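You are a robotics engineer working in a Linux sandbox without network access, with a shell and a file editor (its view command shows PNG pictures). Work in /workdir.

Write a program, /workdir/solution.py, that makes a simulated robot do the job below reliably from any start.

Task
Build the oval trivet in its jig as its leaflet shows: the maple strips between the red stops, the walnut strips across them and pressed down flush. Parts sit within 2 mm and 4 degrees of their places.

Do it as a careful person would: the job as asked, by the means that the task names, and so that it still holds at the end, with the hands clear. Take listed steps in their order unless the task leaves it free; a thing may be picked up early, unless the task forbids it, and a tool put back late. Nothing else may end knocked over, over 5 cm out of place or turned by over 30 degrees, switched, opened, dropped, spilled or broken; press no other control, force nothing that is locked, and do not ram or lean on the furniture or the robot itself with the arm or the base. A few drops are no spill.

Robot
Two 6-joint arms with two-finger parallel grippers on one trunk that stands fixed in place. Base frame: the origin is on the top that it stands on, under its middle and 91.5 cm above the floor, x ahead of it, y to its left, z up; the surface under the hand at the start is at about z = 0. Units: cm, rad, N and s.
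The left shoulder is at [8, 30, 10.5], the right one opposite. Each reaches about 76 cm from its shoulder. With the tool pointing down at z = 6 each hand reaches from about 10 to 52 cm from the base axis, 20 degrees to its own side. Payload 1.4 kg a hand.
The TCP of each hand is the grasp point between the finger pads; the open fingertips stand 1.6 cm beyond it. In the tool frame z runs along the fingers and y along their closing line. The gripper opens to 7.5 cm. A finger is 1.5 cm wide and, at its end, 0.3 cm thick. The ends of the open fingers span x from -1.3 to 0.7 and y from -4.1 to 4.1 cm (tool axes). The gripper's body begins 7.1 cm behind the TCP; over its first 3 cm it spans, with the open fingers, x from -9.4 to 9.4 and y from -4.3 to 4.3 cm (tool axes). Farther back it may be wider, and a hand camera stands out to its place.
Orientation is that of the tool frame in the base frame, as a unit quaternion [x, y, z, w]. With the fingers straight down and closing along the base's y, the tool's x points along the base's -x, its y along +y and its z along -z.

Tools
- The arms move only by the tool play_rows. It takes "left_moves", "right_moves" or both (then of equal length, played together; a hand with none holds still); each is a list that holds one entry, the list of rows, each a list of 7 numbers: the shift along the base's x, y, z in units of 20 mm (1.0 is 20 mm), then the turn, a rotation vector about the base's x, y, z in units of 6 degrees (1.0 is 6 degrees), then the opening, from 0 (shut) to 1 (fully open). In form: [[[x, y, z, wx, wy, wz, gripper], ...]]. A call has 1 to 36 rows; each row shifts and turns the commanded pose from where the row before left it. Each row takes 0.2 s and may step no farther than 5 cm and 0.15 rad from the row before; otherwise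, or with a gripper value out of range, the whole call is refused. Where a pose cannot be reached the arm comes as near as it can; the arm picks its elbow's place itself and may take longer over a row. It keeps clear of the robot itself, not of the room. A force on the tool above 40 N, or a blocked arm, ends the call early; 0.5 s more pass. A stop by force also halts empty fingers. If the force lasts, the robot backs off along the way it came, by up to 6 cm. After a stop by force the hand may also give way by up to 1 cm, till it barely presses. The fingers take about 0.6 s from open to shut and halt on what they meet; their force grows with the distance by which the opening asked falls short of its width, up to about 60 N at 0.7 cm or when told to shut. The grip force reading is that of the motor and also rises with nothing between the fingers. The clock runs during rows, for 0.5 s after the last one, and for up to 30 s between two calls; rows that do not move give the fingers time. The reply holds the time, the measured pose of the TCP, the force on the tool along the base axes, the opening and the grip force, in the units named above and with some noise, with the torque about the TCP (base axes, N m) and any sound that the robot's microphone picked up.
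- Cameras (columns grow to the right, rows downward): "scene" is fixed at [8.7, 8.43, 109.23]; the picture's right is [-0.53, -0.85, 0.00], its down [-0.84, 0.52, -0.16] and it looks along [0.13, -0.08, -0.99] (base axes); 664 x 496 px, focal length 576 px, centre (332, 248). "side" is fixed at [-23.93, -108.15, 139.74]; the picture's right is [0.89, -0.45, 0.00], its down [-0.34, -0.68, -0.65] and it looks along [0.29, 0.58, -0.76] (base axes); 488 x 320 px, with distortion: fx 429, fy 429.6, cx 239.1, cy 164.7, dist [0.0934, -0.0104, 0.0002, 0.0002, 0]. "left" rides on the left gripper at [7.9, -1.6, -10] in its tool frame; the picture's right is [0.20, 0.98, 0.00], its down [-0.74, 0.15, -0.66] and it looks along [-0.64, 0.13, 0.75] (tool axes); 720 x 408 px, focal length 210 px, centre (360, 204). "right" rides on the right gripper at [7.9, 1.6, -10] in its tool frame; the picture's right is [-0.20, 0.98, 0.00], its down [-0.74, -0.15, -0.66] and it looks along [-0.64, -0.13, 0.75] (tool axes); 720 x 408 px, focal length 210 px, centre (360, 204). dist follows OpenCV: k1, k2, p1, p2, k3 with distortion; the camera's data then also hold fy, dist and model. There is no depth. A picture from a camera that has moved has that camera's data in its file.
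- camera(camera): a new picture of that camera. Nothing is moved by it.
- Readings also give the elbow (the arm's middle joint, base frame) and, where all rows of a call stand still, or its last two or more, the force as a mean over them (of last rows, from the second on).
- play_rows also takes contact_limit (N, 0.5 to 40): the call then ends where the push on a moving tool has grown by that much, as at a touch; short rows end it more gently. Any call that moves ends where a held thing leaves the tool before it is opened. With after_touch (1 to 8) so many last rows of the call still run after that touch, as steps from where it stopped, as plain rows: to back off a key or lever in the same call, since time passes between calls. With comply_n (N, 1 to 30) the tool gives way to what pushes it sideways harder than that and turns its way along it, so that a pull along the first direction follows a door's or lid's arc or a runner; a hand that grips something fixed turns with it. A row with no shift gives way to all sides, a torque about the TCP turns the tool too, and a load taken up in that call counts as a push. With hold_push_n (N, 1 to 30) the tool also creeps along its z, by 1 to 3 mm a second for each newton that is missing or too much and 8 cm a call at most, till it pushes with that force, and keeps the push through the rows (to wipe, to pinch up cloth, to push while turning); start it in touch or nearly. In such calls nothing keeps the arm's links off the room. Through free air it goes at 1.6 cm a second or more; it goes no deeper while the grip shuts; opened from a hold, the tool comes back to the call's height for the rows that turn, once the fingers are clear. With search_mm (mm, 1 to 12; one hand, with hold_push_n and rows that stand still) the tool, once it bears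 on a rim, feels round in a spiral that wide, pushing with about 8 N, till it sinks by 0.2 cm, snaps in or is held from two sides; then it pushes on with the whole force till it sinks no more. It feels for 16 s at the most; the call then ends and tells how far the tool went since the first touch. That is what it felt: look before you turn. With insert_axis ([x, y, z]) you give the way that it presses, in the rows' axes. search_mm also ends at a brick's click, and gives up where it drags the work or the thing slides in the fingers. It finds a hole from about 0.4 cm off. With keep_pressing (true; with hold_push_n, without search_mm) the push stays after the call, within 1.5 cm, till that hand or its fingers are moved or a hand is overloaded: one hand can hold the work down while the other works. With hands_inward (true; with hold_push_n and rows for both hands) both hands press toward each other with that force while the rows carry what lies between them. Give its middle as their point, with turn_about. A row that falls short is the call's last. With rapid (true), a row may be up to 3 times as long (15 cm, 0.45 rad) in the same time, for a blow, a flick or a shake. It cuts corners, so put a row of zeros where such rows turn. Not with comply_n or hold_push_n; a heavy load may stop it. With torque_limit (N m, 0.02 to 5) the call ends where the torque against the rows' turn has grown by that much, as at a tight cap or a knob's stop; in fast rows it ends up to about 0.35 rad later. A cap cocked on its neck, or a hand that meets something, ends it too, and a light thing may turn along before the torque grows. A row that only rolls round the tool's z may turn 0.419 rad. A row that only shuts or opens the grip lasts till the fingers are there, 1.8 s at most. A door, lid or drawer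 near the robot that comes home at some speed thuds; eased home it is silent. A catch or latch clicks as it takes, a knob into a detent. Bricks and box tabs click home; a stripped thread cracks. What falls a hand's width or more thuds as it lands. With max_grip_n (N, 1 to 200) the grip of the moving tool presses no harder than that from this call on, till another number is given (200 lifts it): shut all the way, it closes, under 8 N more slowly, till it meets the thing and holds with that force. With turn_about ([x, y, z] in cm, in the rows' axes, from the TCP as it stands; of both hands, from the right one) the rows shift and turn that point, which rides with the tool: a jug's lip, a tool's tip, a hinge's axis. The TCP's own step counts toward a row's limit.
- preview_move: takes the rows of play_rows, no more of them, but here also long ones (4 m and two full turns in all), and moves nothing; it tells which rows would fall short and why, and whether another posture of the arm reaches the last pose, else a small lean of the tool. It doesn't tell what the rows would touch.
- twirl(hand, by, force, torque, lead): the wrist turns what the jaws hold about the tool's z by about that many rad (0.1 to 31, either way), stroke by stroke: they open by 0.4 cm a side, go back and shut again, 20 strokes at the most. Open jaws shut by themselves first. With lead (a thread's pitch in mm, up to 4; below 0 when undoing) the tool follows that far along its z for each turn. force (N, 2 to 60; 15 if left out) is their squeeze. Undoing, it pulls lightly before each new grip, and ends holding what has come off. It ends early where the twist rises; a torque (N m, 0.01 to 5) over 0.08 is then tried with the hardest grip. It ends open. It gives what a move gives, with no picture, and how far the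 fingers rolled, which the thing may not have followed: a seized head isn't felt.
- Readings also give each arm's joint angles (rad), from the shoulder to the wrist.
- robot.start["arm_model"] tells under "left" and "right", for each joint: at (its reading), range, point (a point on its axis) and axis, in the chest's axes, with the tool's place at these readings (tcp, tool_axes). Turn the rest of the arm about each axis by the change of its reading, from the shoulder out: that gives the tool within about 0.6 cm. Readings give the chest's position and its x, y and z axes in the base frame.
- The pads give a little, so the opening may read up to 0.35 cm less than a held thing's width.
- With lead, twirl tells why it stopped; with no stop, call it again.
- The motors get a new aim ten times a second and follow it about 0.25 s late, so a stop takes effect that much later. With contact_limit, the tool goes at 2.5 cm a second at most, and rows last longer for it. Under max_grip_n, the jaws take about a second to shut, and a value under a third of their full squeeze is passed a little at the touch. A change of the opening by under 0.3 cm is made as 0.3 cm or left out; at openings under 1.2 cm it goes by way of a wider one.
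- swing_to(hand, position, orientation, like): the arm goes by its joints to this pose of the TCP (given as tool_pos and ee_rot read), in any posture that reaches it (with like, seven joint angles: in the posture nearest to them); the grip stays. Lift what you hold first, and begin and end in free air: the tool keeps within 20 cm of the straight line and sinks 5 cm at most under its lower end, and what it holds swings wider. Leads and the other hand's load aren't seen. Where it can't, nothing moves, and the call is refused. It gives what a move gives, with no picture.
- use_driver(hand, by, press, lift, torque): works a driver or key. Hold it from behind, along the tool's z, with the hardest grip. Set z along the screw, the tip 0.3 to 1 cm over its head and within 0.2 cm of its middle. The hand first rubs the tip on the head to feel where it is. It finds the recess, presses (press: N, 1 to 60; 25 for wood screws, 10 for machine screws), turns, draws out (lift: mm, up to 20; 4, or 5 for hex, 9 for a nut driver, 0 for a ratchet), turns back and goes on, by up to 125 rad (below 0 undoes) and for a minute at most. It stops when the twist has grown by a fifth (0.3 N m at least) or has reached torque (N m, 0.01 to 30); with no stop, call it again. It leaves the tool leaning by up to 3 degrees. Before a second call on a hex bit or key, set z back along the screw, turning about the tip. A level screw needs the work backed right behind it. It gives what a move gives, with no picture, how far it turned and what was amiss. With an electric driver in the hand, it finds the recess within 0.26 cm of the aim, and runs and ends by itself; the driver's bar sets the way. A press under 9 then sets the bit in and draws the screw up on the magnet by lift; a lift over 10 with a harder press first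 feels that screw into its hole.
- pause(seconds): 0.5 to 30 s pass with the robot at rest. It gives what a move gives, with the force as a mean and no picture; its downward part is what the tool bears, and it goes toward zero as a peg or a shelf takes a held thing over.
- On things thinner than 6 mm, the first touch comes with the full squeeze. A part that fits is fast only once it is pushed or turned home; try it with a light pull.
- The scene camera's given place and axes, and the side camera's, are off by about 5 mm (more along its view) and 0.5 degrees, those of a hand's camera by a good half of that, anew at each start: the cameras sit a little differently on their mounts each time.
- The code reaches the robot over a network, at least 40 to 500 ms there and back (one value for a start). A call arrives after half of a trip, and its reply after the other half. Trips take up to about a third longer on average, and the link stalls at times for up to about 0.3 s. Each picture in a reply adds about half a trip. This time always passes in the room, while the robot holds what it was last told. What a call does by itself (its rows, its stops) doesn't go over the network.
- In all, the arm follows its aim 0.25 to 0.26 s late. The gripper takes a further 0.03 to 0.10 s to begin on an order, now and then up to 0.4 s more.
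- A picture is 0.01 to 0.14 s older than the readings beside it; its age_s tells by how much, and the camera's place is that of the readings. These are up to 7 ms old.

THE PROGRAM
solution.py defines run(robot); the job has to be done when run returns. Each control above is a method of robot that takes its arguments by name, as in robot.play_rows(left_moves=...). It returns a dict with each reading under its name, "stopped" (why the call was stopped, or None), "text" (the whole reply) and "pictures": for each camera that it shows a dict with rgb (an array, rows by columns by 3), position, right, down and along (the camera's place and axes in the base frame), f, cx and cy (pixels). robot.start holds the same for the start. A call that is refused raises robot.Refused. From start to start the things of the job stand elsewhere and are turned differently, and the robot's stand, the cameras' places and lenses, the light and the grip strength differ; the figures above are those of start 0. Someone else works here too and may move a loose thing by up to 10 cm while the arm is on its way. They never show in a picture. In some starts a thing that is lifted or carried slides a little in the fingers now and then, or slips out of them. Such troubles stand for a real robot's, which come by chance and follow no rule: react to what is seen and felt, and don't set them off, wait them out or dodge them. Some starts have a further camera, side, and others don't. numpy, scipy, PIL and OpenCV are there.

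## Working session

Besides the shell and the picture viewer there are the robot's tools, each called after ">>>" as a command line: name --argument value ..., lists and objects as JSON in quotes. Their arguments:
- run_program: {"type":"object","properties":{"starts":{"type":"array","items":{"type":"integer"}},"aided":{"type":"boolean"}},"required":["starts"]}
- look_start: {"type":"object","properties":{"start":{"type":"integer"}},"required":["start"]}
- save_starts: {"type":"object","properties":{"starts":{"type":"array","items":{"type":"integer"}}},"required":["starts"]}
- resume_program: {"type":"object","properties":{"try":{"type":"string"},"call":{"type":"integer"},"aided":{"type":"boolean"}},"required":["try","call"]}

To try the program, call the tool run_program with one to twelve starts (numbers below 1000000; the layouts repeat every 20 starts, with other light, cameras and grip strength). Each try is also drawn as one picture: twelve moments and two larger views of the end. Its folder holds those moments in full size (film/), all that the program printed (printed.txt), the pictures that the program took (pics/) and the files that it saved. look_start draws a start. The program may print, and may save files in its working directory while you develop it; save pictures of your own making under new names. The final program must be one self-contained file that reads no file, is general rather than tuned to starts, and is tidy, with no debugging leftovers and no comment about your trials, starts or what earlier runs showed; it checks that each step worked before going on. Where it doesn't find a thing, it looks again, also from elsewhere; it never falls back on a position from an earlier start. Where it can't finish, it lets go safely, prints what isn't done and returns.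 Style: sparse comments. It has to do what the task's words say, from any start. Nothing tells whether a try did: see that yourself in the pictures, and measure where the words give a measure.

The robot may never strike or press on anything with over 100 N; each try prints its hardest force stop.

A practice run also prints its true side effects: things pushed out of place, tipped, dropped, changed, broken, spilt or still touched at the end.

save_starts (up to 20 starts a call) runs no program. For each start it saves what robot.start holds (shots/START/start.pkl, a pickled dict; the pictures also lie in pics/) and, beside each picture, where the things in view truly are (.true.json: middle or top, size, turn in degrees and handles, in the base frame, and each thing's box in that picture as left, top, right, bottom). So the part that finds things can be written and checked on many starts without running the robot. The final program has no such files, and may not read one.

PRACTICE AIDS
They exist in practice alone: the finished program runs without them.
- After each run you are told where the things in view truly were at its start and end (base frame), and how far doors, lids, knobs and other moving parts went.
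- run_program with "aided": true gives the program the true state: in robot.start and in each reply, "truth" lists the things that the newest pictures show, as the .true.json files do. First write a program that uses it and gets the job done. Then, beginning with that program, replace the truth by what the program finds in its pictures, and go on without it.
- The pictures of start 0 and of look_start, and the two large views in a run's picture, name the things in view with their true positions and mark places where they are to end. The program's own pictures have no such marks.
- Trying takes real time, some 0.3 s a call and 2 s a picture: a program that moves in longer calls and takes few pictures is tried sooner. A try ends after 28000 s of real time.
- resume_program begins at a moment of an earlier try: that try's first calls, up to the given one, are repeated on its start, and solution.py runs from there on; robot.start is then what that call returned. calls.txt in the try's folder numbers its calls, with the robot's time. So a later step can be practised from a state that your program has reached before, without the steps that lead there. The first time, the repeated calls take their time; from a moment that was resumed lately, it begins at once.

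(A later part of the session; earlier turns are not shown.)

```bash
cd /workdir && cat src/1_model.py src/2_vision.py
```

```text
"""Builds the oval lattice trivet in its jig.

The scene camera finds the jig and the strips. The hand cameras then fit models of the jig, the
strips and the fingers to their pictures, and every grasp and insertion is steered by these fits.
Lengths are in cm, poses are 4 x 4 matrices.
"""
import collections
import functools
import itertools
from types import SimpleNamespace

import cv2
import numpy as np
from numpy.linalg import inv, norm
from scipy.linalg import block_diag
from scipy.spatial.transform import Rotation

DEG = np.pi / 180
OTHER, GREY, GREEN, RED, MAPLE, WALNUT, FINGER = range(7)

PITCH, WIDE, HIGH, NOTCH, CHAMFER = 3.4, 1.2, 1.8, 1.24, 0.15
BOARD_TOP, JIG_TOP, STOP_TOP = 1.2, 2.6, 3.2
MAPLE_ROWS = {-2: 14.2, -1: 21.2, 0: 23.8, 1: 21.2, 2: 14.2}
NOTCHES = {14.2: 4, 21.2: 6, 23.8: 6, 10.6: 3, 17.2: 5, 20.0: 5}
# The leaflet's steps: wood, length and offset from the jig's middle in pitches.
STEPS = [(MAPLE, 23.8, 0), (MAPLE, 21.2, 1), (MAPLE, 21.2, -1), (MAPLE, 14.2, 2), (MAPLE, 14.2, -2),
         (WALNUT, 20.0, 0.5), (WALNUT, 20.0, -0.5), (WALNUT, 17.2, 1.5), (WALNUT, 17.2, -1.5),
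         (WALNUT, 10.6, 2.5), (WALNUT, 10.6, -2.5)]
OPEN = 7.5
TIP = np.array([-0.1, 0, 1.5])


class Setback(Exception):
    """Something is not as expected; look again and retry."""


# ---------------------------------------------------------------- poses

def pose(p=(0, 0, 0), turn=(0, 0, 0)):
    T = np.eye(4)
    T[:3, :3] = cv2.Rodrigues(np.array(turn, float))[0]
    T[:3, 3] = p
    return T


def frame(p, R):
    return pose(p, Rotation.from_matrix(R).as_rotvec())


def apply(T, P):
    return np.asarray(P) @ T[:3, :3].T + T[:3, 3]


def difference(A, B):
    """The shift and the turn, in outer axes, that take B to A."""
    return np.r_[A[:3, 3] - B[:3, 3], Rotation.from_matrix(A[:3, :3] @ B[:3, :3].T).as_rotvec()]


def moved(T, step):
    out = pose(turn=step[3:]) @ T
    out[:3, 3] = T[:3, 3] + step[:3]
    return out


def leverage(r):
    """Takes a small shift and turn at one point to those at a point r from it."""
    return np.block([[np.eye(3), np.cross(np.eye(3), r).T], [np.zeros((3, 3)), np.eye(3)]])


def raised(T, by):
    return pose((0, 0, by)) @ T


def quarter(turns):
    return pose(turn=(turns * np.pi / 2, 0, 0))


def heading(T):
    return np.arctan2(T[1, 0], T[0, 0])


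def tool_pose(tip, yaw=0.0, pitch=0.0):
    """The fingertips at `tip`, the camera facing `yaw` and the fingers leaning forward by `pitch`."""
    return pose(tip, (0, 0, yaw)) @ pose(turn=(0, np.pi - pitch, 0)) @ pose(-TIP)


# ---------------------------------------------------------------- shapes

class Shape:
    """A solid given by its faces (corners counter-clockwise from outside) and their materials."""

    def __init__(self, faces):
        corners = [np.array(c, float) for c, _ in faces]
        self.material = np.array([m for _, m in faces])
        normal = np.array([np.cross(c, np.roll(c, -1, 0)).sum(0) for c in corners])
        self.normal = normal / norm(normal, axis=1, keepdims=True)
        self.start = np.vstack(corners)
        self.end = np.vstack([np.roll(c, -1, 0) for c in corners])
        self.face = np.repeat(np.arange(len(faces)), [len(c) for c in corners])
        self.cuts = np.r_[0, np.cumsum([len(c) for c in corners])]


def stack(levels, material):
    """Faces through rectangles (x0, x1, y0, y1, z) of rising z."""
    rings = []
    for x0, x1, y0, y1, z in levels:
        (x0, x1), (y0, y1) = sorted((x0, x1)), sorted((y0, y1))
        rings.append([(x0, y0, z), (x1, y0, z), (x1, y1, z), (x0, y1, z)])
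    sides = [[lo[k - 1], lo[k], hi[k], hi[k - 1]] for lo, hi in zip(rings, rings[1:]) for k in range(4)]
    return [(corners, material) for corners in [rings[-1]] + sides]


def stop_blocks():
    for (row, length), side in itertools.product(MAPLE_ROWS.items(), (1, -1)):
        x, y = row * PITCH, length / 2 + 0.05
        yield x - 1.15, x + 1.15, *sorted((side * y, side * (y + 0.7)))
        yield x - 1.15, x - 0.65, *sorted((side * y, side * (y - 0.8)))
        yield x + 0.65, x + 1.15, *sorted((side * y, side * (y - 0.8)))


BOARD, PLATE = (-12, 19, -38, 38), (-10.5, 10.5, -13, 13)


def place(step):
    """Where a step's strip belongs in the jig's frame."""
    wood, _, offset = step
    if wood == MAPLE:
        return pose((offset * PITCH, 0, JIG_TOP + HIGH / 2), (0, 0, np.pi / 2))
    return pose((0, offset * PITCH, JIG_TOP + HIGH / 2))


def jig_shape(done=()):
    (top, _), *sides = stack([(*PLATE, BOARD_TOP), (*PLATE, JIG_TOP)], GREY)
    faces = [(top, GREEN), *sides]
    for block in stop_blocks():
        bevelled = block + np.array([0.15, -0.15, 0.15, -0.15])
        faces += stack([(*block, JIG_TOP), (*block, STOP_TOP - 0.15), (*bevelled, STOP_TOP)], RED)
    for step in done:
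        faces += [(apply(place(step), corners), wood) for corners, wood in strip_faces(*step[:2])]
    return Shape(faces)


def strip_faces(wood, length):
    """Along x and upright as in the trivet: maple is notched above, walnut below."""
    h, w, n, c = HIGH / 2, WIDE / 2, NOTCH / 2, CHAMFER
    end = [(length / 2 - c, -h), (length / 2, c - h), (length / 2, h - c), (length / 2 - c, h)]
    outline = list(end)
    for x in ((NOTCHES[length] - 1) / 2 - np.arange(NOTCHES[length])) * PITCH:
        outline += [(x + n + c, h), (x + n, h - c), (x + n, 0), (x - n, 0), (x - n, h - c), (x - n - c, h)]
    outline += [(-x, z) for x, z in end[::-1]]
    if wood == WALNUT:
        outline = [(x, -z) for x, z in outline[::-1]]
    faces = [[(x, -w, z) for x, z in outline], [(x, w, z) for x, z in outline[::-1]]]
    for (x0, z0), (x1, z1) in zip(outline, outline[1:] + outline[:1]):
        faces.append([(x0, -w, z0), (x0, w, z0), (x1, w, z1), (x1, -w, z1)])
    return [(corners, wood) for corners in faces]


def finger_shape(width):
    levels = [(-8.3, 0.61, 0.42, 3.16, -7.0), (-3.0, 0.5, 0.13, 0.8, -1.09), (-0.7, 0.52, 0.0, 0.34, 1.46)]
    faces = []
    for side in (1, -1):
        faces += stack([(x0, x1, side * (width / 2 + y0), side * (width / 2 + y1), z)
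                        for x0, x1, y0, y1, z in levels], FINGER)
    return Shape(faces)


HAND = Shape(stack([(-8, 8, -5, 5, -30), (-9, 9, -4.3, 4.3, -7), (-3, 0.5, -1.5, 1.5, -1.5)], FINGER))


class Body:
    """A shape with a pose in the world, or in the camera's frame if it rides with the camera."""

    def __init__(self, shape, T, slack=None, rides=False):
        self.shape, self.T, self.slack, self.rides = shape, T, slack, rides
        self.match, self.samples = 0.0, 0


def slack(x, y, z, roll, pitch, yaw):
    """The covariance of a pose that may be off by so many cm and degrees in its own axes."""
    return np.diag([x, y, z, roll * DEG, pitch * DEG, yaw * DEG]) ** 2


FIXED = slack(*[1e-4] * 6)
LYING = slack(0.3, 0.3, 0.01, 0.2, 0.05, 2)
LEANING = slack(0.3, 0.3, 0.3, 6, 2, 2)
CAUGHT = slack(0.3, 0.3, 0.5, 10, 3, 2)
LANDED = slack(0.15, 0.15, 0.4, 1, 2, 1)
HELD = slack(0.1, 0.03, 0.06, 0.3, 0.4, 0.3)
SLID = slack(0.3, 0.04, 0.2, 0.7, 2, 0.5)
FLIP = pose(turn=(0, 0, np.pi))


@functools.lru_cache(None)
def strip_shape(wood, length, roll):
    return Shape([(apply(quarter(roll), corners), wood) for corners, _ in strip_faces(wood, length)])


class Strip:
    """A loose strip. T has x along it and z upward; roll counts quarter turns from upright."""

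    def __init__(self, wood, length, T=None):
        self.wood, self.length, self.T = wood, length, T
        self.roll, self.slack, self.match = 0, LYING, 0.0

    @property
    def shape(self):
        return strip_shape(self.wood, self.length, self.roll)

    @property
    def size(self):
        return np.abs(quarter(self.roll)[:3, :3]) @ (self.length, WIDE, HIGH)

    @property
    def teeth(self):
        """Where it has its full height between two notches."""
        count, last = NOTCHES[self.length], self.length / 2 - 0.7
        return np.clip((np.arange(count + 1) - count / 2) * PITCH, -last, last)

    @property
    def grip_level(self):
        """The fingertips' height over its middle; an upright walnut is held high, clear of the maple."""
        if self.roll % 1:
            return -0.3
        return self.size[2] / 2 - (1.2 if self.wood == MAPLE and self.roll % 2 == 0 else 0.75)

    @property
    def ends(self):
        return np.outer((-0.5, 0.5), (self.length, 0, 0))

    def miss(self, goal):
        """How far it lies from a pose: along, across at both ends, and up at both ends."""
        a, b = sorted(apply(inv(goal) @ self.T, self.ends), key=lambda end: end[0])
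        return np.array([(a[0] + b[0]) / 2, a[1], b[1], a[2], b[2]])
# ---------------------------------------------------------------- vision

OPPONENT = np.array([[0.2, 0.3, 0.1], [1, -1, 0], [0.4, 0.4, -0.8]], np.float32)


def ramp(x, low, high):
    return np.clip((x - low) / (high - low), 0, 1)


def in_front(P):
    """The part of a polygon that lies at least 1 cm before the camera."""
    out = []
    for a, b in zip(P, np.roll(P, -1, 0)):
        if a[2] >= 1:
            out.append(a)
        if (a[2] >= 1) != (b[2] >= 1):
            out.append(a + (b - a) * (1 - a[2]) / (b[2] - a[2]))
    return np.array(out)


def sample(image, uv, border=cv2.BORDER_CONSTANT):
    return cv2.remap(image, uv.astype(np.float32), None, cv2.INTER_LINEAR, borderMode=border)


class Drawing:
    """The bodies as a view would show them before its backdrop: a face and an inverse depth for each pixel."""

    def __init__(self, view, bodies):
        self.view, self.bodies, back = view, bodies, view.backdrop
        self.label, self.near = back.label.copy(), back.near.copy()
        self.material = np.concatenate([back.material] + [b.shape.material for b in bodies])
        self.normal = np.vstack([back.normal] + [b.shape.normal @ view.local(b)[:3, :3].T for b in bodies])
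        self.owner = np.repeat(np.arange(-1, len(bodies)), [len(back.normal)] + [len(b.shape.normal) for b in bodies])
        U = ((np.arange(view.width) - view.centre[0]) / view.f).astype(np.float32)
        V = ((np.arange(view.height) - view.centre[1]) / view.f).astype(np.float32)[:, None]
        for i, body in enumerate(bodies):
            faces, cuts = np.flatnonzero(self.owner == i), body.shape.cuts
            corners = apply(view.local(body), body.shape.start)
            plane = (self.normal[faces] * corners[cuts[:-1]]).sum(1)
            for k in np.flatnonzero(plane < -1e-3):
                P = corners[cuts[k]:cuts[k + 1]]
                P = in_front(P) if P[:, 2].min() < 1 else P
                if len(P) < 3:
                    continue
                uv = view.pixels(P)
                x0, y0 = np.maximum(uv.min(0), 0).astype(int)
                x1, y1 = np.minimum(uv.max(0) + 2, (view.width, view.height)).astype(int)
                if x1 <= x0 or y1 <= y0:
                    continue
                inside = np.zeros((y1 - y0, x1 - x0), np.uint8)
                cv2.fillPoly(inside, [np.round((uv - (x0, y0)) * 16).astype(np.int32)], 1, shift=4)
                a, b, c = (self.normal[faces[k]] / plane[k]).astype(np.float32)
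                z = np.minimum(a * U[x0:x1] + b * V[y0:y1] + c, np.float32(1 / P[:, 2].min()))
                hit = (inside > 0) & (z > self.near[y0:y1, x0:x1])
                self.near[y0:y1, x0:x1][hit] = z[hit]
                self.label[y0:y1, x0:x1][hit] = faces[k]

    def colours(self, region=np.s_[::2, ::2]):
        """For each face, the picture's mean colour on all faces of its material and direction."""
        alike = np.unique(np.c_[self.material, np.round(self.normal * 4)], axis=0, return_inverse=True)[1].ravel()
        faces, pixels = self.label[region].ravel(), self.view.image[region].reshape(-1, 3)
        sums = np.stack([np.bincount(faces, pixels[:, c], len(alike)) for c in range(3)], 1)
        counts = np.bincount(faces, minlength=len(alike))
        colour = 0
        for group, weight in ((self.material, 1e-3), (alike, 3)):
            same = (group[:, None] == group).astype(float)
            colour = (same @ sums + weight * colour) / (same @ counts + weight)[:, None]
        return colour

    def misfit(self, region):
        """How much of the picture's variance in a region the faces' colours leave unexplained."""
        return ((self.view.image[region] - self.colours(region)[self.label[region]]) ** 2).sum(1).mean()

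    def outline(self, i):
        """Points on a body's visible edges: their normals, the faces on both sides, and their worth.

        The points of one edge tend to err together, so those of a long edge count for less."""
        view, shape = self.view, self.bodies[i].shape
        face = np.flatnonzero(self.owner == i)[shape.face]
        A, B = (apply(view.local(self.bodies[i]), P) for P in (shape.start, shape.end))
        edge = np.flatnonzero(((self.normal[face] * A).sum(1) < 0) & (np.maximum(A[:, 2], B[:, 2]) > 2))
        span = norm(A[edge] - B[edge], axis=1) * view.f / np.maximum((A + B)[edge, 2] / 2, 10)
        count = np.ceil(span / 4).astype(int)
        t = (np.arange(count.sum()) - np.repeat(np.cumsum(count) - count, count) + 0.5) / np.repeat(count, count)
        edge = np.repeat(edge, count)
        along = B[edge] - A[edge]
        P = A[edge] + t[:, None] * along
        uv = view.pixels(P)
        tangent = (view.pixels(P + 1e-3 * along) - uv) * 1e3
        span = norm(tangent, axis=1) + 1e-9
        normal = np.c_[-tangent[:, 1], tangent[:, 0]] / span[:, None]
        ok = (P[:, 2] > 2) & (uv > 4).all(1) & (uv < (view.width - 5, view.height - 5)).all(1)
        ok &= span * np.minimum(t, 1 - t) > 1.5
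        edge, face, P, uv, normal = edge[ok], face[edge][ok], P[ok], uv[ok], normal[ok]
        deeper, inside, outside = (tuple(np.round(uv + d * normal).astype(int).T[::-1]) for d in (-3.5, -1.6, 1.8))
        beyond = self.label[outside]
        ok = (self.label[inside] == face) & (self.near[outside] * P[:, 2] < 1.02)
        ok &= (self.label[deeper] == face) | (self.material[face] != WALNUT)
        faint = ((self.normal[face] * self.normal[beyond]).sum(1) > 0.6) | np.isin(self.material[face], (RED, FINGER))
        ok &= (self.material[face] != self.material[beyond]) | ~faint
        worth = 2 / (1 + np.bincount(edge[ok], minlength=1)[edge[ok]] / 4) * np.where(beyond[ok], 1, 0.3)
        return P[ok], normal[ok], face[ok], beyond[ok], worth


class View:
    """One picture with the pose T of its camera."""

    def __init__(self, picture, rows=None):
        self.rgb = np.asarray(picture["rgb"])[:rows].astype(np.float32)
        self.height, self.width = self.rgb.shape[:2]
        self.f = float(picture["f"])
        self.centre = np.array([picture["cx"], picture["cy"]]) - 0.5
        self.T = frame(picture["position"], np.array([picture[k] for k in ("right", "down", "along")]).T)
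        self.image = cv2.GaussianBlur(self.rgb @ OPPONENT.T, (0, 0), 0.7)
        self.log = np.log(cv2.GaussianBlur(self.rgb, (0, 0), 0.8) + 2)
        self.maps, self.free = {}, None
        self.set_backdrop([])

    def set_backdrop(self, bodies):
        """Draws the bodies that stay as they are while others are fitted."""
        blank = np.zeros((self.height, self.width), np.float32)
        self.backdrop = SimpleNamespace(label=blank.astype(np.int32), near=blank, material=[OTHER], normal=np.zeros((1, 3)))
        self.backdrop = Drawing(self, bodies)

    def pixels(self, P):
        return self.f * P[..., :2] / np.maximum(P[..., 2:], 0.1) + self.centre

    def project(self, P):
        return self.pixels(apply(inv(self.T), P))

    def local(self, body):
        return body.T if body.rides else inv(self.T) @ body.T

    def classify(self, bodies, grey=None):
        """Maps how much each pixel looks like each material. The kit board's grey sets the white balance."""
        drawing = Drawing(self, bodies)
        board = drawing.material[drawing.label] == GREY
        if board.sum() > (200 if grey is None else 2000):
            grey = np.median(self.log[board], 0)
        elif grey is None:
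            raise Setback("the kit board can't be seen")
        r, g, b = np.moveaxis(self.log - grey, 2, 0)
        red, yellow = r - g, g - b
        self.maps = {
            GREEN: ramp(-red, 0.04, 0.1) * ramp(yellow, 0, 0.06),
            RED: ramp(red, 0.4, 0.6) * ramp(r, -0.9, -0.6),
            MAPLE: ramp(yellow, 0.13, 0.19) * ramp(red, -0.01, 0.04) * ramp(-red, -0.24, -0.18) * ramp(g, -0.6, -0.3),
            WALNUT: ramp(red, 0.11, 0.2) * ramp(-g, -0.25, -0.05) * (1 - ramp(red, 0.45, 0.6) * ramp(r, -0.9, -0.6))}
        return grey

    def edge_shifts(self, P, normal, step, reach):
        """How far along its normal the expected colour step lies from each point, and how clearly."""
        size = norm(step, axis=1) + 1e-6
        offsets = np.arange(-reach - 2, reach + 3)
        line = self.pixels(P)[:, None] + offsets[:, None] * normal[:, None]
        tangent = (normal[:, ::-1] * (1, -1))[:, None]
        profile = sum(sample(self.image, line + a * tangent, cv2.BORDER_REPLICATE) for a in (-1, 0, 1)) / 3
        slope = profile[:, 2:] - profile[:, :-2]
        like = np.einsum("nkc,nc->nk", slope, step / size[:, None])
        unlike = np.sqrt(np.maximum((slope ** 2).sum(2) - like ** 2, 0))
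        peak = (like[:, 1:-1] >= like[:, :-2]) & (like[:, 1:-1] > like[:, 2:])
        score = np.minimum(like - 0.7 * unlike, 0.7 * size[:, None])[:, 1:-1] * peak
        score *= np.exp(-0.5 * (offsets[2:-2] / (reach + 0.5)) ** 2)
        best, row = score.argmax(1), np.arange(len(P))
        a, b, c = like[row, best], like[row, best + 1], like[row, best + 2]
        shift = offsets[best + 2] + np.clip(0.5 * (a - c) / np.minimum(a - 2 * b + c, -1e-6), -0.5, 0.5)
        found = (score[row, best] > np.maximum(1.2, 0.12 * size)) & (size > 2)
        return shift, found * np.clip(b / 10, 0, 1)

    def edge_equations(self, bodies, free, reach):
        """For points on the models' edges: how the camera and the free bodies move them, and where they belong."""
        drawing = Drawing(self, bodies)
        P, normal, inner, outer, worth = map(np.concatenate, zip(*map(drawing.outline, range(len(bodies)))))
        owner, colour = drawing.owner[inner], drawing.colours()
        shift, weight = self.edge_shifts(P, normal, colour[outer] - colour[inner], reach) if len(P) else (worth, worth)
        pull = self.f * np.c_[normal / P[:, 2:], -(normal * P[:, :2]).sum(1) / P[:, 2] ** 2]
        J = np.zeros((len(P), 6 + 6 * len(free)))
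        J[:, :6] = -np.c_[pull, np.cross(P, pull)] * np.array([not b.rides for b in bodies])[owner, None]
        for k, body in enumerate(free, 1):
            T, own = self.local(body), owner == bodies.index(body)
            g = pull[own] @ T[:3, :3]
            J[own, 6 * k:6 * k + 6] = np.c_[g, np.cross(apply(inv(T), P[own]), g)]
        return J, shift, worth * weight, 0.7 + 0.02 * self.f / P[:, 2], owner

    def misfits(self, rivals):
        """How badly each of several models of one thing explains the picture's colours."""
        drawings = [Drawing(self, [body]) for body in rivals]
        region = np.any([drawing.owner[drawing.label] == 0 for drawing in drawings], 0)
        region = cv2.dilate(region.astype(np.uint8), np.ones((3, 3))) > 0
        return np.log([drawing.misfit(region) if region.sum() > 200 else 1 for drawing in drawings])

    def tint(self, body):
        """The share of a model's pixels that have its colour."""
        drawing = Drawing(self, [body])
        shown = drawing.owner[drawing.label] == 0
        return self.maps[body.shape.material[0]][shown].sum() / max(shown.sum(), 1)

    def clouds(self, bodies):
        """For each material, world points on the standing bodies (weights above 0) and just around them (below 0)."""
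        drawing = Drawing(self, bodies)
        material, near = drawing.material[drawing.label], drawing.near
        standing = np.isin(drawing.owner, [i for i, b in enumerate(bodies) if not b.rides])[drawing.label]
        for kind, likeness in self.maps.items():
            own = standing & (material == kind)
            if own.sum() < 60:
                continue
            grown = cv2.dilate(near * own, np.ones((13, 13), np.uint8))
            rim = (grown > 0) & (material != kind) & (material != FINGER)
            points, weights = [], []
            for mask, depth, sign in ((own, near, 1), (rim, grown, -0.7)):
                v, u = (x[::mask.sum() // 200 + 1] for x in np.nonzero(mask))
                points.append(np.c_[(np.c_[u, v] - self.centre) / self.f, np.ones(len(u))] / depth[v, u, None])
                weights.append(np.full(len(u), sign / max(len(u), 1)))
            yield likeness, apply(self.T, np.vstack(points)), np.concatenate(weights)


def fit(views, bodies, camera_slack=FIXED, reaches=(4, 3, 2, 2)):
    """Moves the camera and the bodies that have slack till the models' edges lie on the pictures'."""
    free = [body for body in bodies if body.slack is not None]
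    stiffness = 1.5 * block_diag(inv(camera_slack), *(inv(body.slack) for body in free))
    total = np.zeros(len(stiffness))
    for reach in reaches:
        equations = [view.edge_equations(bodies, free, reach) for view in views]
        J, shift, weight, tolerance, owner = map(np.concatenate, zip(*equations))
        step = np.zeros(len(total))
        for scale in np.array([2, 1, 1, 0.6, 0.6]) * max(reach / 2, 1):
            JW = J.T * (weight / (1 + ((shift - J @ step) / scale) ** 2) ** 2)
            step = np.linalg.solve(JW @ J + stiffness, JW @ shift - stiffness @ total)
        total += step
        for thing, own in zip(views[:1] + free, step.reshape(-1, 6)):
            thing.T = thing.T @ pose(own[:3], own[3:])
    good = (weight > 0) * np.exp(-0.5 * ((shift - J @ step) / tolerance) ** 2)
    for i, body in enumerate(bodies):
        body.samples = (owner == i).sum()
        body.match = good[owner == i].sum() / max(body.samples, 1)


def compare(views, rivals):
    """Fits rival models of one thing, and scores them by their edges and colours."""
    for body in rivals:
        fit(views, [body])
    return np.array([body.match for body in rivals]) - 0.5 * np.mean([view.misfits(rivals) for view in views], 0)


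def scan(views, body, step, count):
    """Shifts a model by up to `count` steps either way, to where it explains the pictures best."""
    counts = np.arange(-count, count + 1)
    tries = [Body(body.shape, body.T @ pose(shift)) for shift in np.outer(counts, step)]
    misfits = np.mean([view.misfits(tries) for view in views], 0)
    if step[0] == PITCH: note("  pitches", (misfits - misfits[count]).round(2))  #dev
    body.T = tries[np.argmin(misfits + 0.02 * (counts != 0))].T


def search(views, bodies, T, spread):
    """The motion, drawn from a spread about frame T, that best lays the standing bodies on their colours."""
    clouds = [(view, likeness, apply(inv(T), P), weights) for view in views for likeness, P, weights in view.clouds(bodies)]
    random, mean, cloud = np.random.default_rng(0), np.zeros(6), spread
    for blur in (6, 4, 3, 2, 1.5, 1, 1):
        steps = random.multivariate_normal(mean, cloud, 400)
        score = -0.004 * (steps @ inv(spread) * steps).sum(1)
        for view, likeness, P, weights in clouds:
            Q = apply(inv(view.T) @ T, P + steps[:, None, :3] + np.cross(steps[:, None, 3:], P))
            score += sample(cv2.GaussianBlur(likeness, (0, 0), blur), view.pixels(Q)) @ weights
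        best = steps[np.argsort(-score)[:30]]
        mean, cloud = best.mean(0), 1.3 * np.cov(best.T) + 0.002 * spread
    return T @ pose(mean[:3], mean[3:]) @ inv(T)


CELL = 0.25


def plan_points(T, box, z):
    """World points of a grid over the box (x0, x1, y0, y1) of frame T, rows along x."""
    X, Y = np.meshgrid(np.arange(box[0], box[1], CELL), np.arange(box[2], box[3], CELL), indexing="ij")
    return apply(T, np.stack([X, Y, np.full_like(X, z)], -1))


def find_jig(view):
    """The jig's pose, from the pattern of red stops on green."""
    points = plan_points(np.eye(4), (0, 65, -45, 45), 3)
    uv = view.project(points)
    redness = sample(view.log[..., 0] - view.log[..., 1], uv)
    plan = ramp(redness - cv2.medianBlur((redness * 100 + 100).clip(0, 255).astype(np.uint8), 21) / 100 + 1, 0.25, 0.6)
    X, Y = np.meshgrid(*[np.arange(-64, 65) * CELL] * 2, indexing="ij")
    best = (-9, None)
    for yaw in np.arange(-60, 61, 2) * DEG:
        x, y = X * np.cos(yaw) + Y * np.sin(yaw), Y * np.cos(yaw) - X * np.sin(yaw)
        pattern = np.zeros(X.shape, np.float32)
        for x0, x1, y0, y1 in stop_blocks():
            pattern[(x > x0) & (x < x1) & (y > y0) & (y < y1)] = 1
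        pattern = cv2.GaussianBlur(pattern, (0, 0), 1)
        score = cv2.matchTemplate(plan.astype(np.float32), pattern - pattern.mean(), cv2.TM_CCORR) / (pattern ** 2).sum()
        if score.max() > best[0]:
            i, j = np.unravel_index(score.argmax(), score.shape)
            best = score.max(), pose((*points[i + 64, j + 64, :2], 0), (0, 0, yaw))
    return best[1] if best[0] > 0.3 else None


def find_bars(plan, unknown, points, lengths):
    """Lays bars of the given lengths on a top view of one wood, best first: (length, middle, yaw)."""
    rows, columns = plan.shape
    size = int(np.hypot(rows, columns))
    turned = []
    for angle in np.arange(-90, 90, 1.5):
        M = cv2.getRotationMatrix2D((columns / 2, rows / 2), -angle, 1)
        corners = np.array([(0, 0, 1), (columns, 0, 1), (0, rows, 1), (columns, rows, 1)]) @ M.T
        M[:, 2] -= corners.min(0)
        turned.append((M, tuple(np.minimum(np.ptp(corners, axis=0), size).astype(int))))
    plan, unknown, lengths, bars = plan.copy(), unknown.copy(), list(lengths), []
    while lengths:
        gain = (plan - 0.45) * (1 - unknown)
        peaks = []
        for M, shape in turned:
            band = cv2.blur(cv2.warpAffine(gain, M, shape, borderValue=-0.45), (5, 1))
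            flank = np.minimum(np.roll(band, 7, 1), np.roll(band, -7, 1))
            ridge = band - 0.7 * np.maximum(flank, 0)
            for length in set(lengths):
                n = 2 * int(length / CELL / 2) + 1
                inside = cv2.boxFilter(ridge, -1, (1, n), normalize=False)
                beyond = cv2.boxFilter(np.maximum(ridge, 0), -1, (1, 7), normalize=False)
                score = inside - np.roll(beyond, n // 2 + 5, 0) - np.roll(beyond, -n // 2 - 4, 0)
                _, top, _, at = cv2.minMaxLoc(score)
                peaks.append((top, length, at, M))
        top, length, at, M = max(peaks, key=lambda p: p[0])
        if top < 0.1 * length / CELL:
            break
        half = length / CELL / 2
        ends = np.array([(at[0], at[1] + s * half, 1) for s in (-1, 1)]) @ cv2.invertAffineTransform(M).T
        cv2.line(unknown, *(tuple(np.round(e).astype(int).tolist()) for e in ends), 1, 7)
        world = points[0, 0] + ends[:, 1:] * (points[1, 0] - points[0, 0]) + ends[:, :1] * (points[0, 1] - points[0, 0])
        bars.append((length, world.mean(0), np.arctan2(*(world[1] - world[0])[1::-1])))
        lengths.remove(length)
    return bars
```

```bash
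cd /workdir && cat src/3_arm.py src/4_bench.py
```

```text
# ---------------------------------------------------------------- arms

JOINTS = [0, 1, 3, 4, 5, 6]


class Chain:
    """An arm's kinematics."""

    def __init__(self, start, side):
        model = {key: np.array(value) for key, value in start["arm_model"][side].items()}
        chest = frame(start["chest position"], np.array(start["chest axes"]).T)
        self.zero, self.limits = model["at"][JOINTS], model["range"][JOINTS]
        self.points, self.axes = apply(chest, model["point"][JOINTS]), model["axis"][JOINTS] @ chest[:3, :3].T
        self.axes /= norm(self.axes, axis=1, keepdims=True)
        self.tool = chest @ frame(model["tcp"], model["tool_axes"].T)

    def forward(self, q):
        """The tool's pose, its Jacobian and the joints' places."""
        T, points, axes = np.eye(4), [], []
        for point, axis, angle in zip(self.points, self.axes, q - self.zero):
            points.append(apply(T, point))
            axes.append(T[:3, :3] @ axis)
            turn = pose(turn=axis * angle)
            turn[:3, 3] = point - turn[:3, :3] @ point
            T = T @ turn
        T = T @ self.tool
        return T, np.c_[np.cross(axes, T[:3, 3] - np.array(points)), axes].T, np.array(points)

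    def bearing(self, p):
        return np.arctan2(p[1] - self.points[0, 1], p[0] - self.points[0, 0])

    def solve(self, T):
        """Joint angles for a pose, and how far they stay inside their limits."""
        q, weight = self.zero.copy(), np.array([1, 1, 1, 20, 20, 20])
        q[0] = self.axes[0, 2] * self.bearing(T[:3, 3])
        for _ in range(25):
            at, J, _ = self.forward(q)
            error, J = difference(T, at) * weight, J * weight[:, None]
            if np.abs(error).max() < 0.02:
                return q, min((q - self.limits[:, 0]).min(), (self.limits[:, 1] - q).min())
            step = np.linalg.solve(J.T @ J + 0.5 * np.eye(6), J.T @ error)
            q = q + step / max(1, np.abs(step).max() / 0.6)
        return q, -1.0

    def allows(self, T):
        """Whether a pose leaves the joints room, the elbow bent, and the hand and its camera clear of the arm."""
        q, room = self.solve(T)
        shoulder, elbow, wrist = self.forward(q)[2][1:4]
        hand, camera = apply(T, [(-3, 0, -4.5), (7.1, -2 * np.sign(shoulder[1]), -12.5)])
        return (room > 5 * DEG and norm(wrist - shoulder) < 0.97 * (norm(wrist - elbow) + norm(elbow - shoulder))
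                and norm(hand - shoulder + (0, 0, 2.2)) > 12.5
                and norm(camera - np.linspace(shoulder, elbow, 20), axis=1).min() > 8.1)


class Bias:
    """Learns how far the tool truly is from its readings, as a Gaussian process over the joint angles.

    While it is stale, what was learnt serves only as a first guess."""

    def __init__(self, chain):
        self.chain, self.seen, self.errors, self.stale = chain, [], [], True

    def features(self, T):
        q = self.chain.solve(T)[0]
        J = self.chain.forward(q)[1]
        world = leverage(T[:3, 3] - (30, 0, 0)) @ np.sqrt(slack(1.2, 1.2, 0.4, 0.4, 0.4, 0.7))
        tool = block_diag(T[:3, :3], T[:3, :3]) @ np.sqrt(slack(0.2, 0.2, 0.2, 0.4, 0.4, 0.4))
        return q, np.c_[J * 1.8 * DEG, world, tool], np.c_[J * 0.4 * DEG, np.eye(6, 3) * 0.1]

    @staticmethod
    def kernel(rows, columns):
        (p, A, a), (q, B, b) = (map(np.array, zip(*side)) for side in (rows, columns))
        alike = np.exp(-((p[:, None] - q) ** 2).sum(2) / 0.7)
        return np.vstack(A) @ np.vstack(B).T + np.vstack(a) @ np.vstack(b).T * np.kron(alike, np.ones((6, 6)))

    @staticmethod
    def play(features):
        return 0.15 * features[2] @ features[2].T

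    def learn(self, reading, true):
        here = self.features(reading)
        keep = [i for i, old in enumerate(self.seen) if np.abs(old[0] - here[0]).max() > 0.04 and not self.stale][-50:]
        self.stale = False
        self.seen = [self.seen[i] for i in keep] + [here]
        self.errors = [self.errors[i] for i in keep] + [difference(true, reading)]
        self.weights = inv(self.kernel(self.seen, self.seen) + block_diag(*map(self.play, self.seen)))

    def predict(self, reading):
        """The shift and turn from the read pose to the true one, and their covariance."""
        here = self.features(reading)
        spread = self.kernel([here], [here]) + 2 * self.play(here)
        if not self.seen:
            return np.zeros(6), spread
        k = self.kernel([here], self.seen)
        k[:, -6:] += self.play(self.seen[-1]) * np.exp(-((here[0] - self.seen[-1][0]) ** 2).sum() / 0.05)
        return k @ self.weights @ np.concatenate(self.errors), spread if self.stale else spread - k @ self.weights @ k.T


class Arm:
    """Moves one hand through true poses. T is the best guess of the tool's true pose."""

    def __init__(self, robot, side):
        self.robot, self.side = robot, side
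        self.chain = Chain(robot.start, side)
        self.bias = Bias(self.chain)
        self.read(robot.start)
        self.sent, self.lead, self.opening = self.reading, np.zeros(6), OPEN
        self.given_mount = self.mount = inv(self.reading) @ View(robot.start["pictures"][side]).T
        self.grey = self.held = self.hold = None
        self.parked = False

    def read(self, reply):
        self.reading = frame(reply[self.side + "_tool_pos"], Rotation.from_quat(reply[self.side + "_ee_rot"]).as_matrix())
        self.width = reply[self.side + "_grip_width"]
        self.T = moved(self.reading, self.bias.predict(self.reading)[0])
        self.force = np.array(reply[self.side + "_ft_force"])  #dev

    @property
    def tip(self):
        return apply(self.T, TIP)

    @property
    def lag(self):
        """How far the tool is held back from its command, beyond what it trails in free air."""
        return difference(self.sent, self.reading) - self.lead

    def to_reading(self, T):
        guess = moved(T, -difference(self.T, self.reading))
        return moved(T, -self.bias.predict(guess)[0])

    def reaches(self, *poses):
        return all(self.chain.allows(self.to_reading(T)) for T in poses)

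    def lowest(self, T):
        points = [TIP, *apply(self.hold, self.held.ends)] if self.held else [TIP]
        return apply(T, points)[:, 2].min()

    def leg(self, A, B, stride):
        """Steps of at most `stride` cm that ease from A to B: straight, or by the joints where the hand turns far."""
        whole, count = difference(B, A), 2
        swing = norm(whole[3:]) > 0.8
        if swing:
            (a, room_a), (b, room_b) = self.chain.solve(A), self.chain.solve(B)
            swing = min(room_a, room_b) > -0.1
        while count < 200:
            poses = []
            for share in (1 - np.cos(np.linspace(0, np.pi, count + 1)[1:-1])) / 2:
                T = self.chain.forward(a + share * (b - a))[0] if swing else moved(A, share * whole)
                floor = (1 - share) * self.lowest(A) + share * self.lowest(B)
                poses.append(raised(T, swing * max(floor - self.lowest(T), 0)))
            steps = np.array(list(map(difference, poses + [B], [A] + poses)))
            longest = norm(steps.reshape(-1, 2, 3) * [[1], [30]], axis=2).max() / stride
            if longest <= 1:
                return list(steps) if longest > 0.003 else []
            count = int(count * longest) + 1
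        raise Setback("no path was found")

    def move(self, *path, opening=None, stride=4.0, wait=2, touching=False):
        """Moves through the poses. Unless a touch is meant, a stop is a setback."""
        self.opening = self.opening if opening is None else opening
        goals = [moved(self.to_reading(T), self.lead) for T in path]
        steps = [step for A, B in zip([self.sent] + goals, goals) for step in self.leg(A, B, stride)]
        steps += [np.zeros(6)] * wait
        self.parked = False
        for first in range(0, len(steps), 36):
            part = steps[first:first + 36]
            rows = [[*map(float, step / ([2] * 3 + [6 * DEG] * 3)), float(self.opening / OPEN)] for step in part]
            try:
                reply = self.robot.play_rows(**{self.side + "_moves": [rows]})
            except self.robot.Refused as refusal:
                raise Setback(f"a move was refused: {refusal}")
            self.read(reply)
            dev_sound(reply)  #dev
            if reply["stopped"] or "out of reach" in reply["text"]:
                note("STOPPED", self.side, reply["stopped"], [l for l in reply["text"].split("\n") if "reach" in l])  #dev
                self.sent = moved(self.reading, self.lead)
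                if touching:
                    return
                raise Setback(reply["stopped"] or "out of reach")
            for step in part:
                self.sent = moved(self.sent, step)
        if not touching:
            self.lead = difference(self.sent, self.reading)

    def grip(self, opening):
        self.move(opening=opening, wait=4, touching=True)

    def view(self):
        """A picture of the hand camera at its likeliest pose, and the covariance of that pose."""
        view = View(self.robot.camera(camera=self.side)["pictures"][self.side], rows=270)
        self.reading = view.T @ inv(self.given_mount)
        error, spread = self.bias.predict(self.reading)
        self.T = moved(self.reading, error)
        view.T = self.T @ self.mount
        A = block_diag(view.T[:3, :3], view.T[:3, :3]).T @ leverage(view.T[:3, 3] - self.T[:3, 3])
        return view, A @ spread @ A.T

    def learn(self, view):
        self.T = view.T @ inv(self.mount)
        self.bias.learn(self.reading, self.T)


# ---------------------------------------------------------------- what stands where

class Bench:
    """The kit board, the jig with the strips that are in it, and the loose strips."""

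    def __init__(self):
        self.board = Body(Shape(stack([(*BOARD, 0), (*BOARD, BOARD_TOP)], GREY)), None, slack(0.04, 0.04, *[1e-3] * 3, 0.05))
        self.jig = Body(jig_shape(), None, slack(0.1, 0.1, *[1e-3] * 3, 0.2))
        self.loose, self.done = [], []

    @property
    def step(self):
        """The first step of the leaflet that isn't done."""
        return next((step for step in dev_steps(STEPS) if step not in self.done), None)

    def goal(self, step):
        return self.jig.T @ place(step)

    def record(self, done):
        self.done, self.jig.shape = done, jig_shape(done)

    def solids(self, without):
        """Poses and sizes of the boxes that stand on the table."""
        blocks = [(self.board, BOARD, BOARD_TOP), (self.jig, PLATE, JIG_TOP)]
        for body, (x0, x1, y0, y1), top in blocks + [(self.jig, block, STOP_TOP) for block in stop_blocks()]:
            yield body.T @ pose(((x0 + x1) / 2, (y0 + y1) / 2, top / 2)), np.array([x1 - x0, y1 - y0, top])
        for step in self.done:
            yield self.goal(step), np.array([step[1], WIDE, HIGH])
        for strip in self.loose:
            if strip not in without:
                yield strip.T, strip.size

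    def ground(self, points, without=()):
        """The height of whatever is uppermost at each point."""
        top = np.zeros(points.shape[:-1])
        for T, size in self.solids(without):
            offset = (points - T[:3, 3]) * (1, 1, 0)
            offset[..., 2] = (size[2] / 2 - offset @ T[:3, 2]) / T[2, 2]
            over = (np.abs(offset @ T[:3, :2]) <= size[:2] / 2).all(-1)
            top = np.maximum(top, over * (offset[..., 2] + T[2, 3]))
        return top

    def on_jig(self, strip):
        x, y, _ = apply(inv(self.jig.T) @ strip.T, np.linspace(*strip.ends, 20)).T
        return ((np.abs(x) < PLATE[1]) & (np.abs(y) < PLATE[3] - 0.5)).any()

    def settle(self, strip, middle, yaw, without):
        """Rests a strip on whatever lies under it."""
        along, flat = np.linspace(-0.5, 0.5, 60) * strip.length, pose((*middle[:2], 0), (0, 0, yaw))
        under = self.ground(apply(flat, along[:, None] * (1, 0, 0)), without)
        slopes = np.linspace(-0.4, 0.4, 161)
        heights = (under - slopes[:, None] * along).max(1) + strip.size[2] / 2
        strip.T = flat @ pose((0, 0, heights.min()), (0, -np.arctan(slopes[heights.argmin()]), 0))
        strip.slack = LYING if np.ptp(under) < 0.05 else LEANING

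    def finger_room(self, strip, T, along):
        """How far each finger can stand off from a strip at pose T when it is gripped at `along`."""
        x, y = np.meshgrid([-1.0, -0.4, 0.3, 1.0, 1.6], np.arange(0.1, 2.7, 0.1), indexing="ij")
        room = []
        for side in (1, -1):
            points = apply(T, np.stack([along + x, side * (strip.size[1] / 2 + y), strip.grip_level + np.maximum(x - 1, 0)], -1))
            blocked = self.ground(points, [strip]) > points[..., 2] - 0.05
            room.append((y[blocked].min(initial=2.6) - 0.6) / 2)
        return np.array(room)

    def free_spots(self, strip, near, margin):
        """Poses on the board with a margin on both sides for a strip, nearest first."""
        x, y = np.meshgrid(np.linspace(-1, 1, 40) * (strip.length / 2 + 0.8), np.linspace(-margin, margin, 7))
        footprint = np.c_[x.ravel(), y.ravel(), 0 * x.ravel()]
        spots = [self.board.T @ pose((x, y, BOARD_TOP + strip.size[2] / 2), (0, 0, yaw * DEG))
                 for x in range(-6, 15, 2) for y in range(-35, 36) for yaw in (0, 45, 90, 135)]
        heights = self.ground(np.array([apply(T, footprint) for T in spots]))
        spots = [T for T, under in zip(spots, heights) if np.abs(under - BOARD_TOP).max() < 0.05]
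        return sorted(spots, key=lambda T: norm(T[:2, 3] - near[:2]))
```

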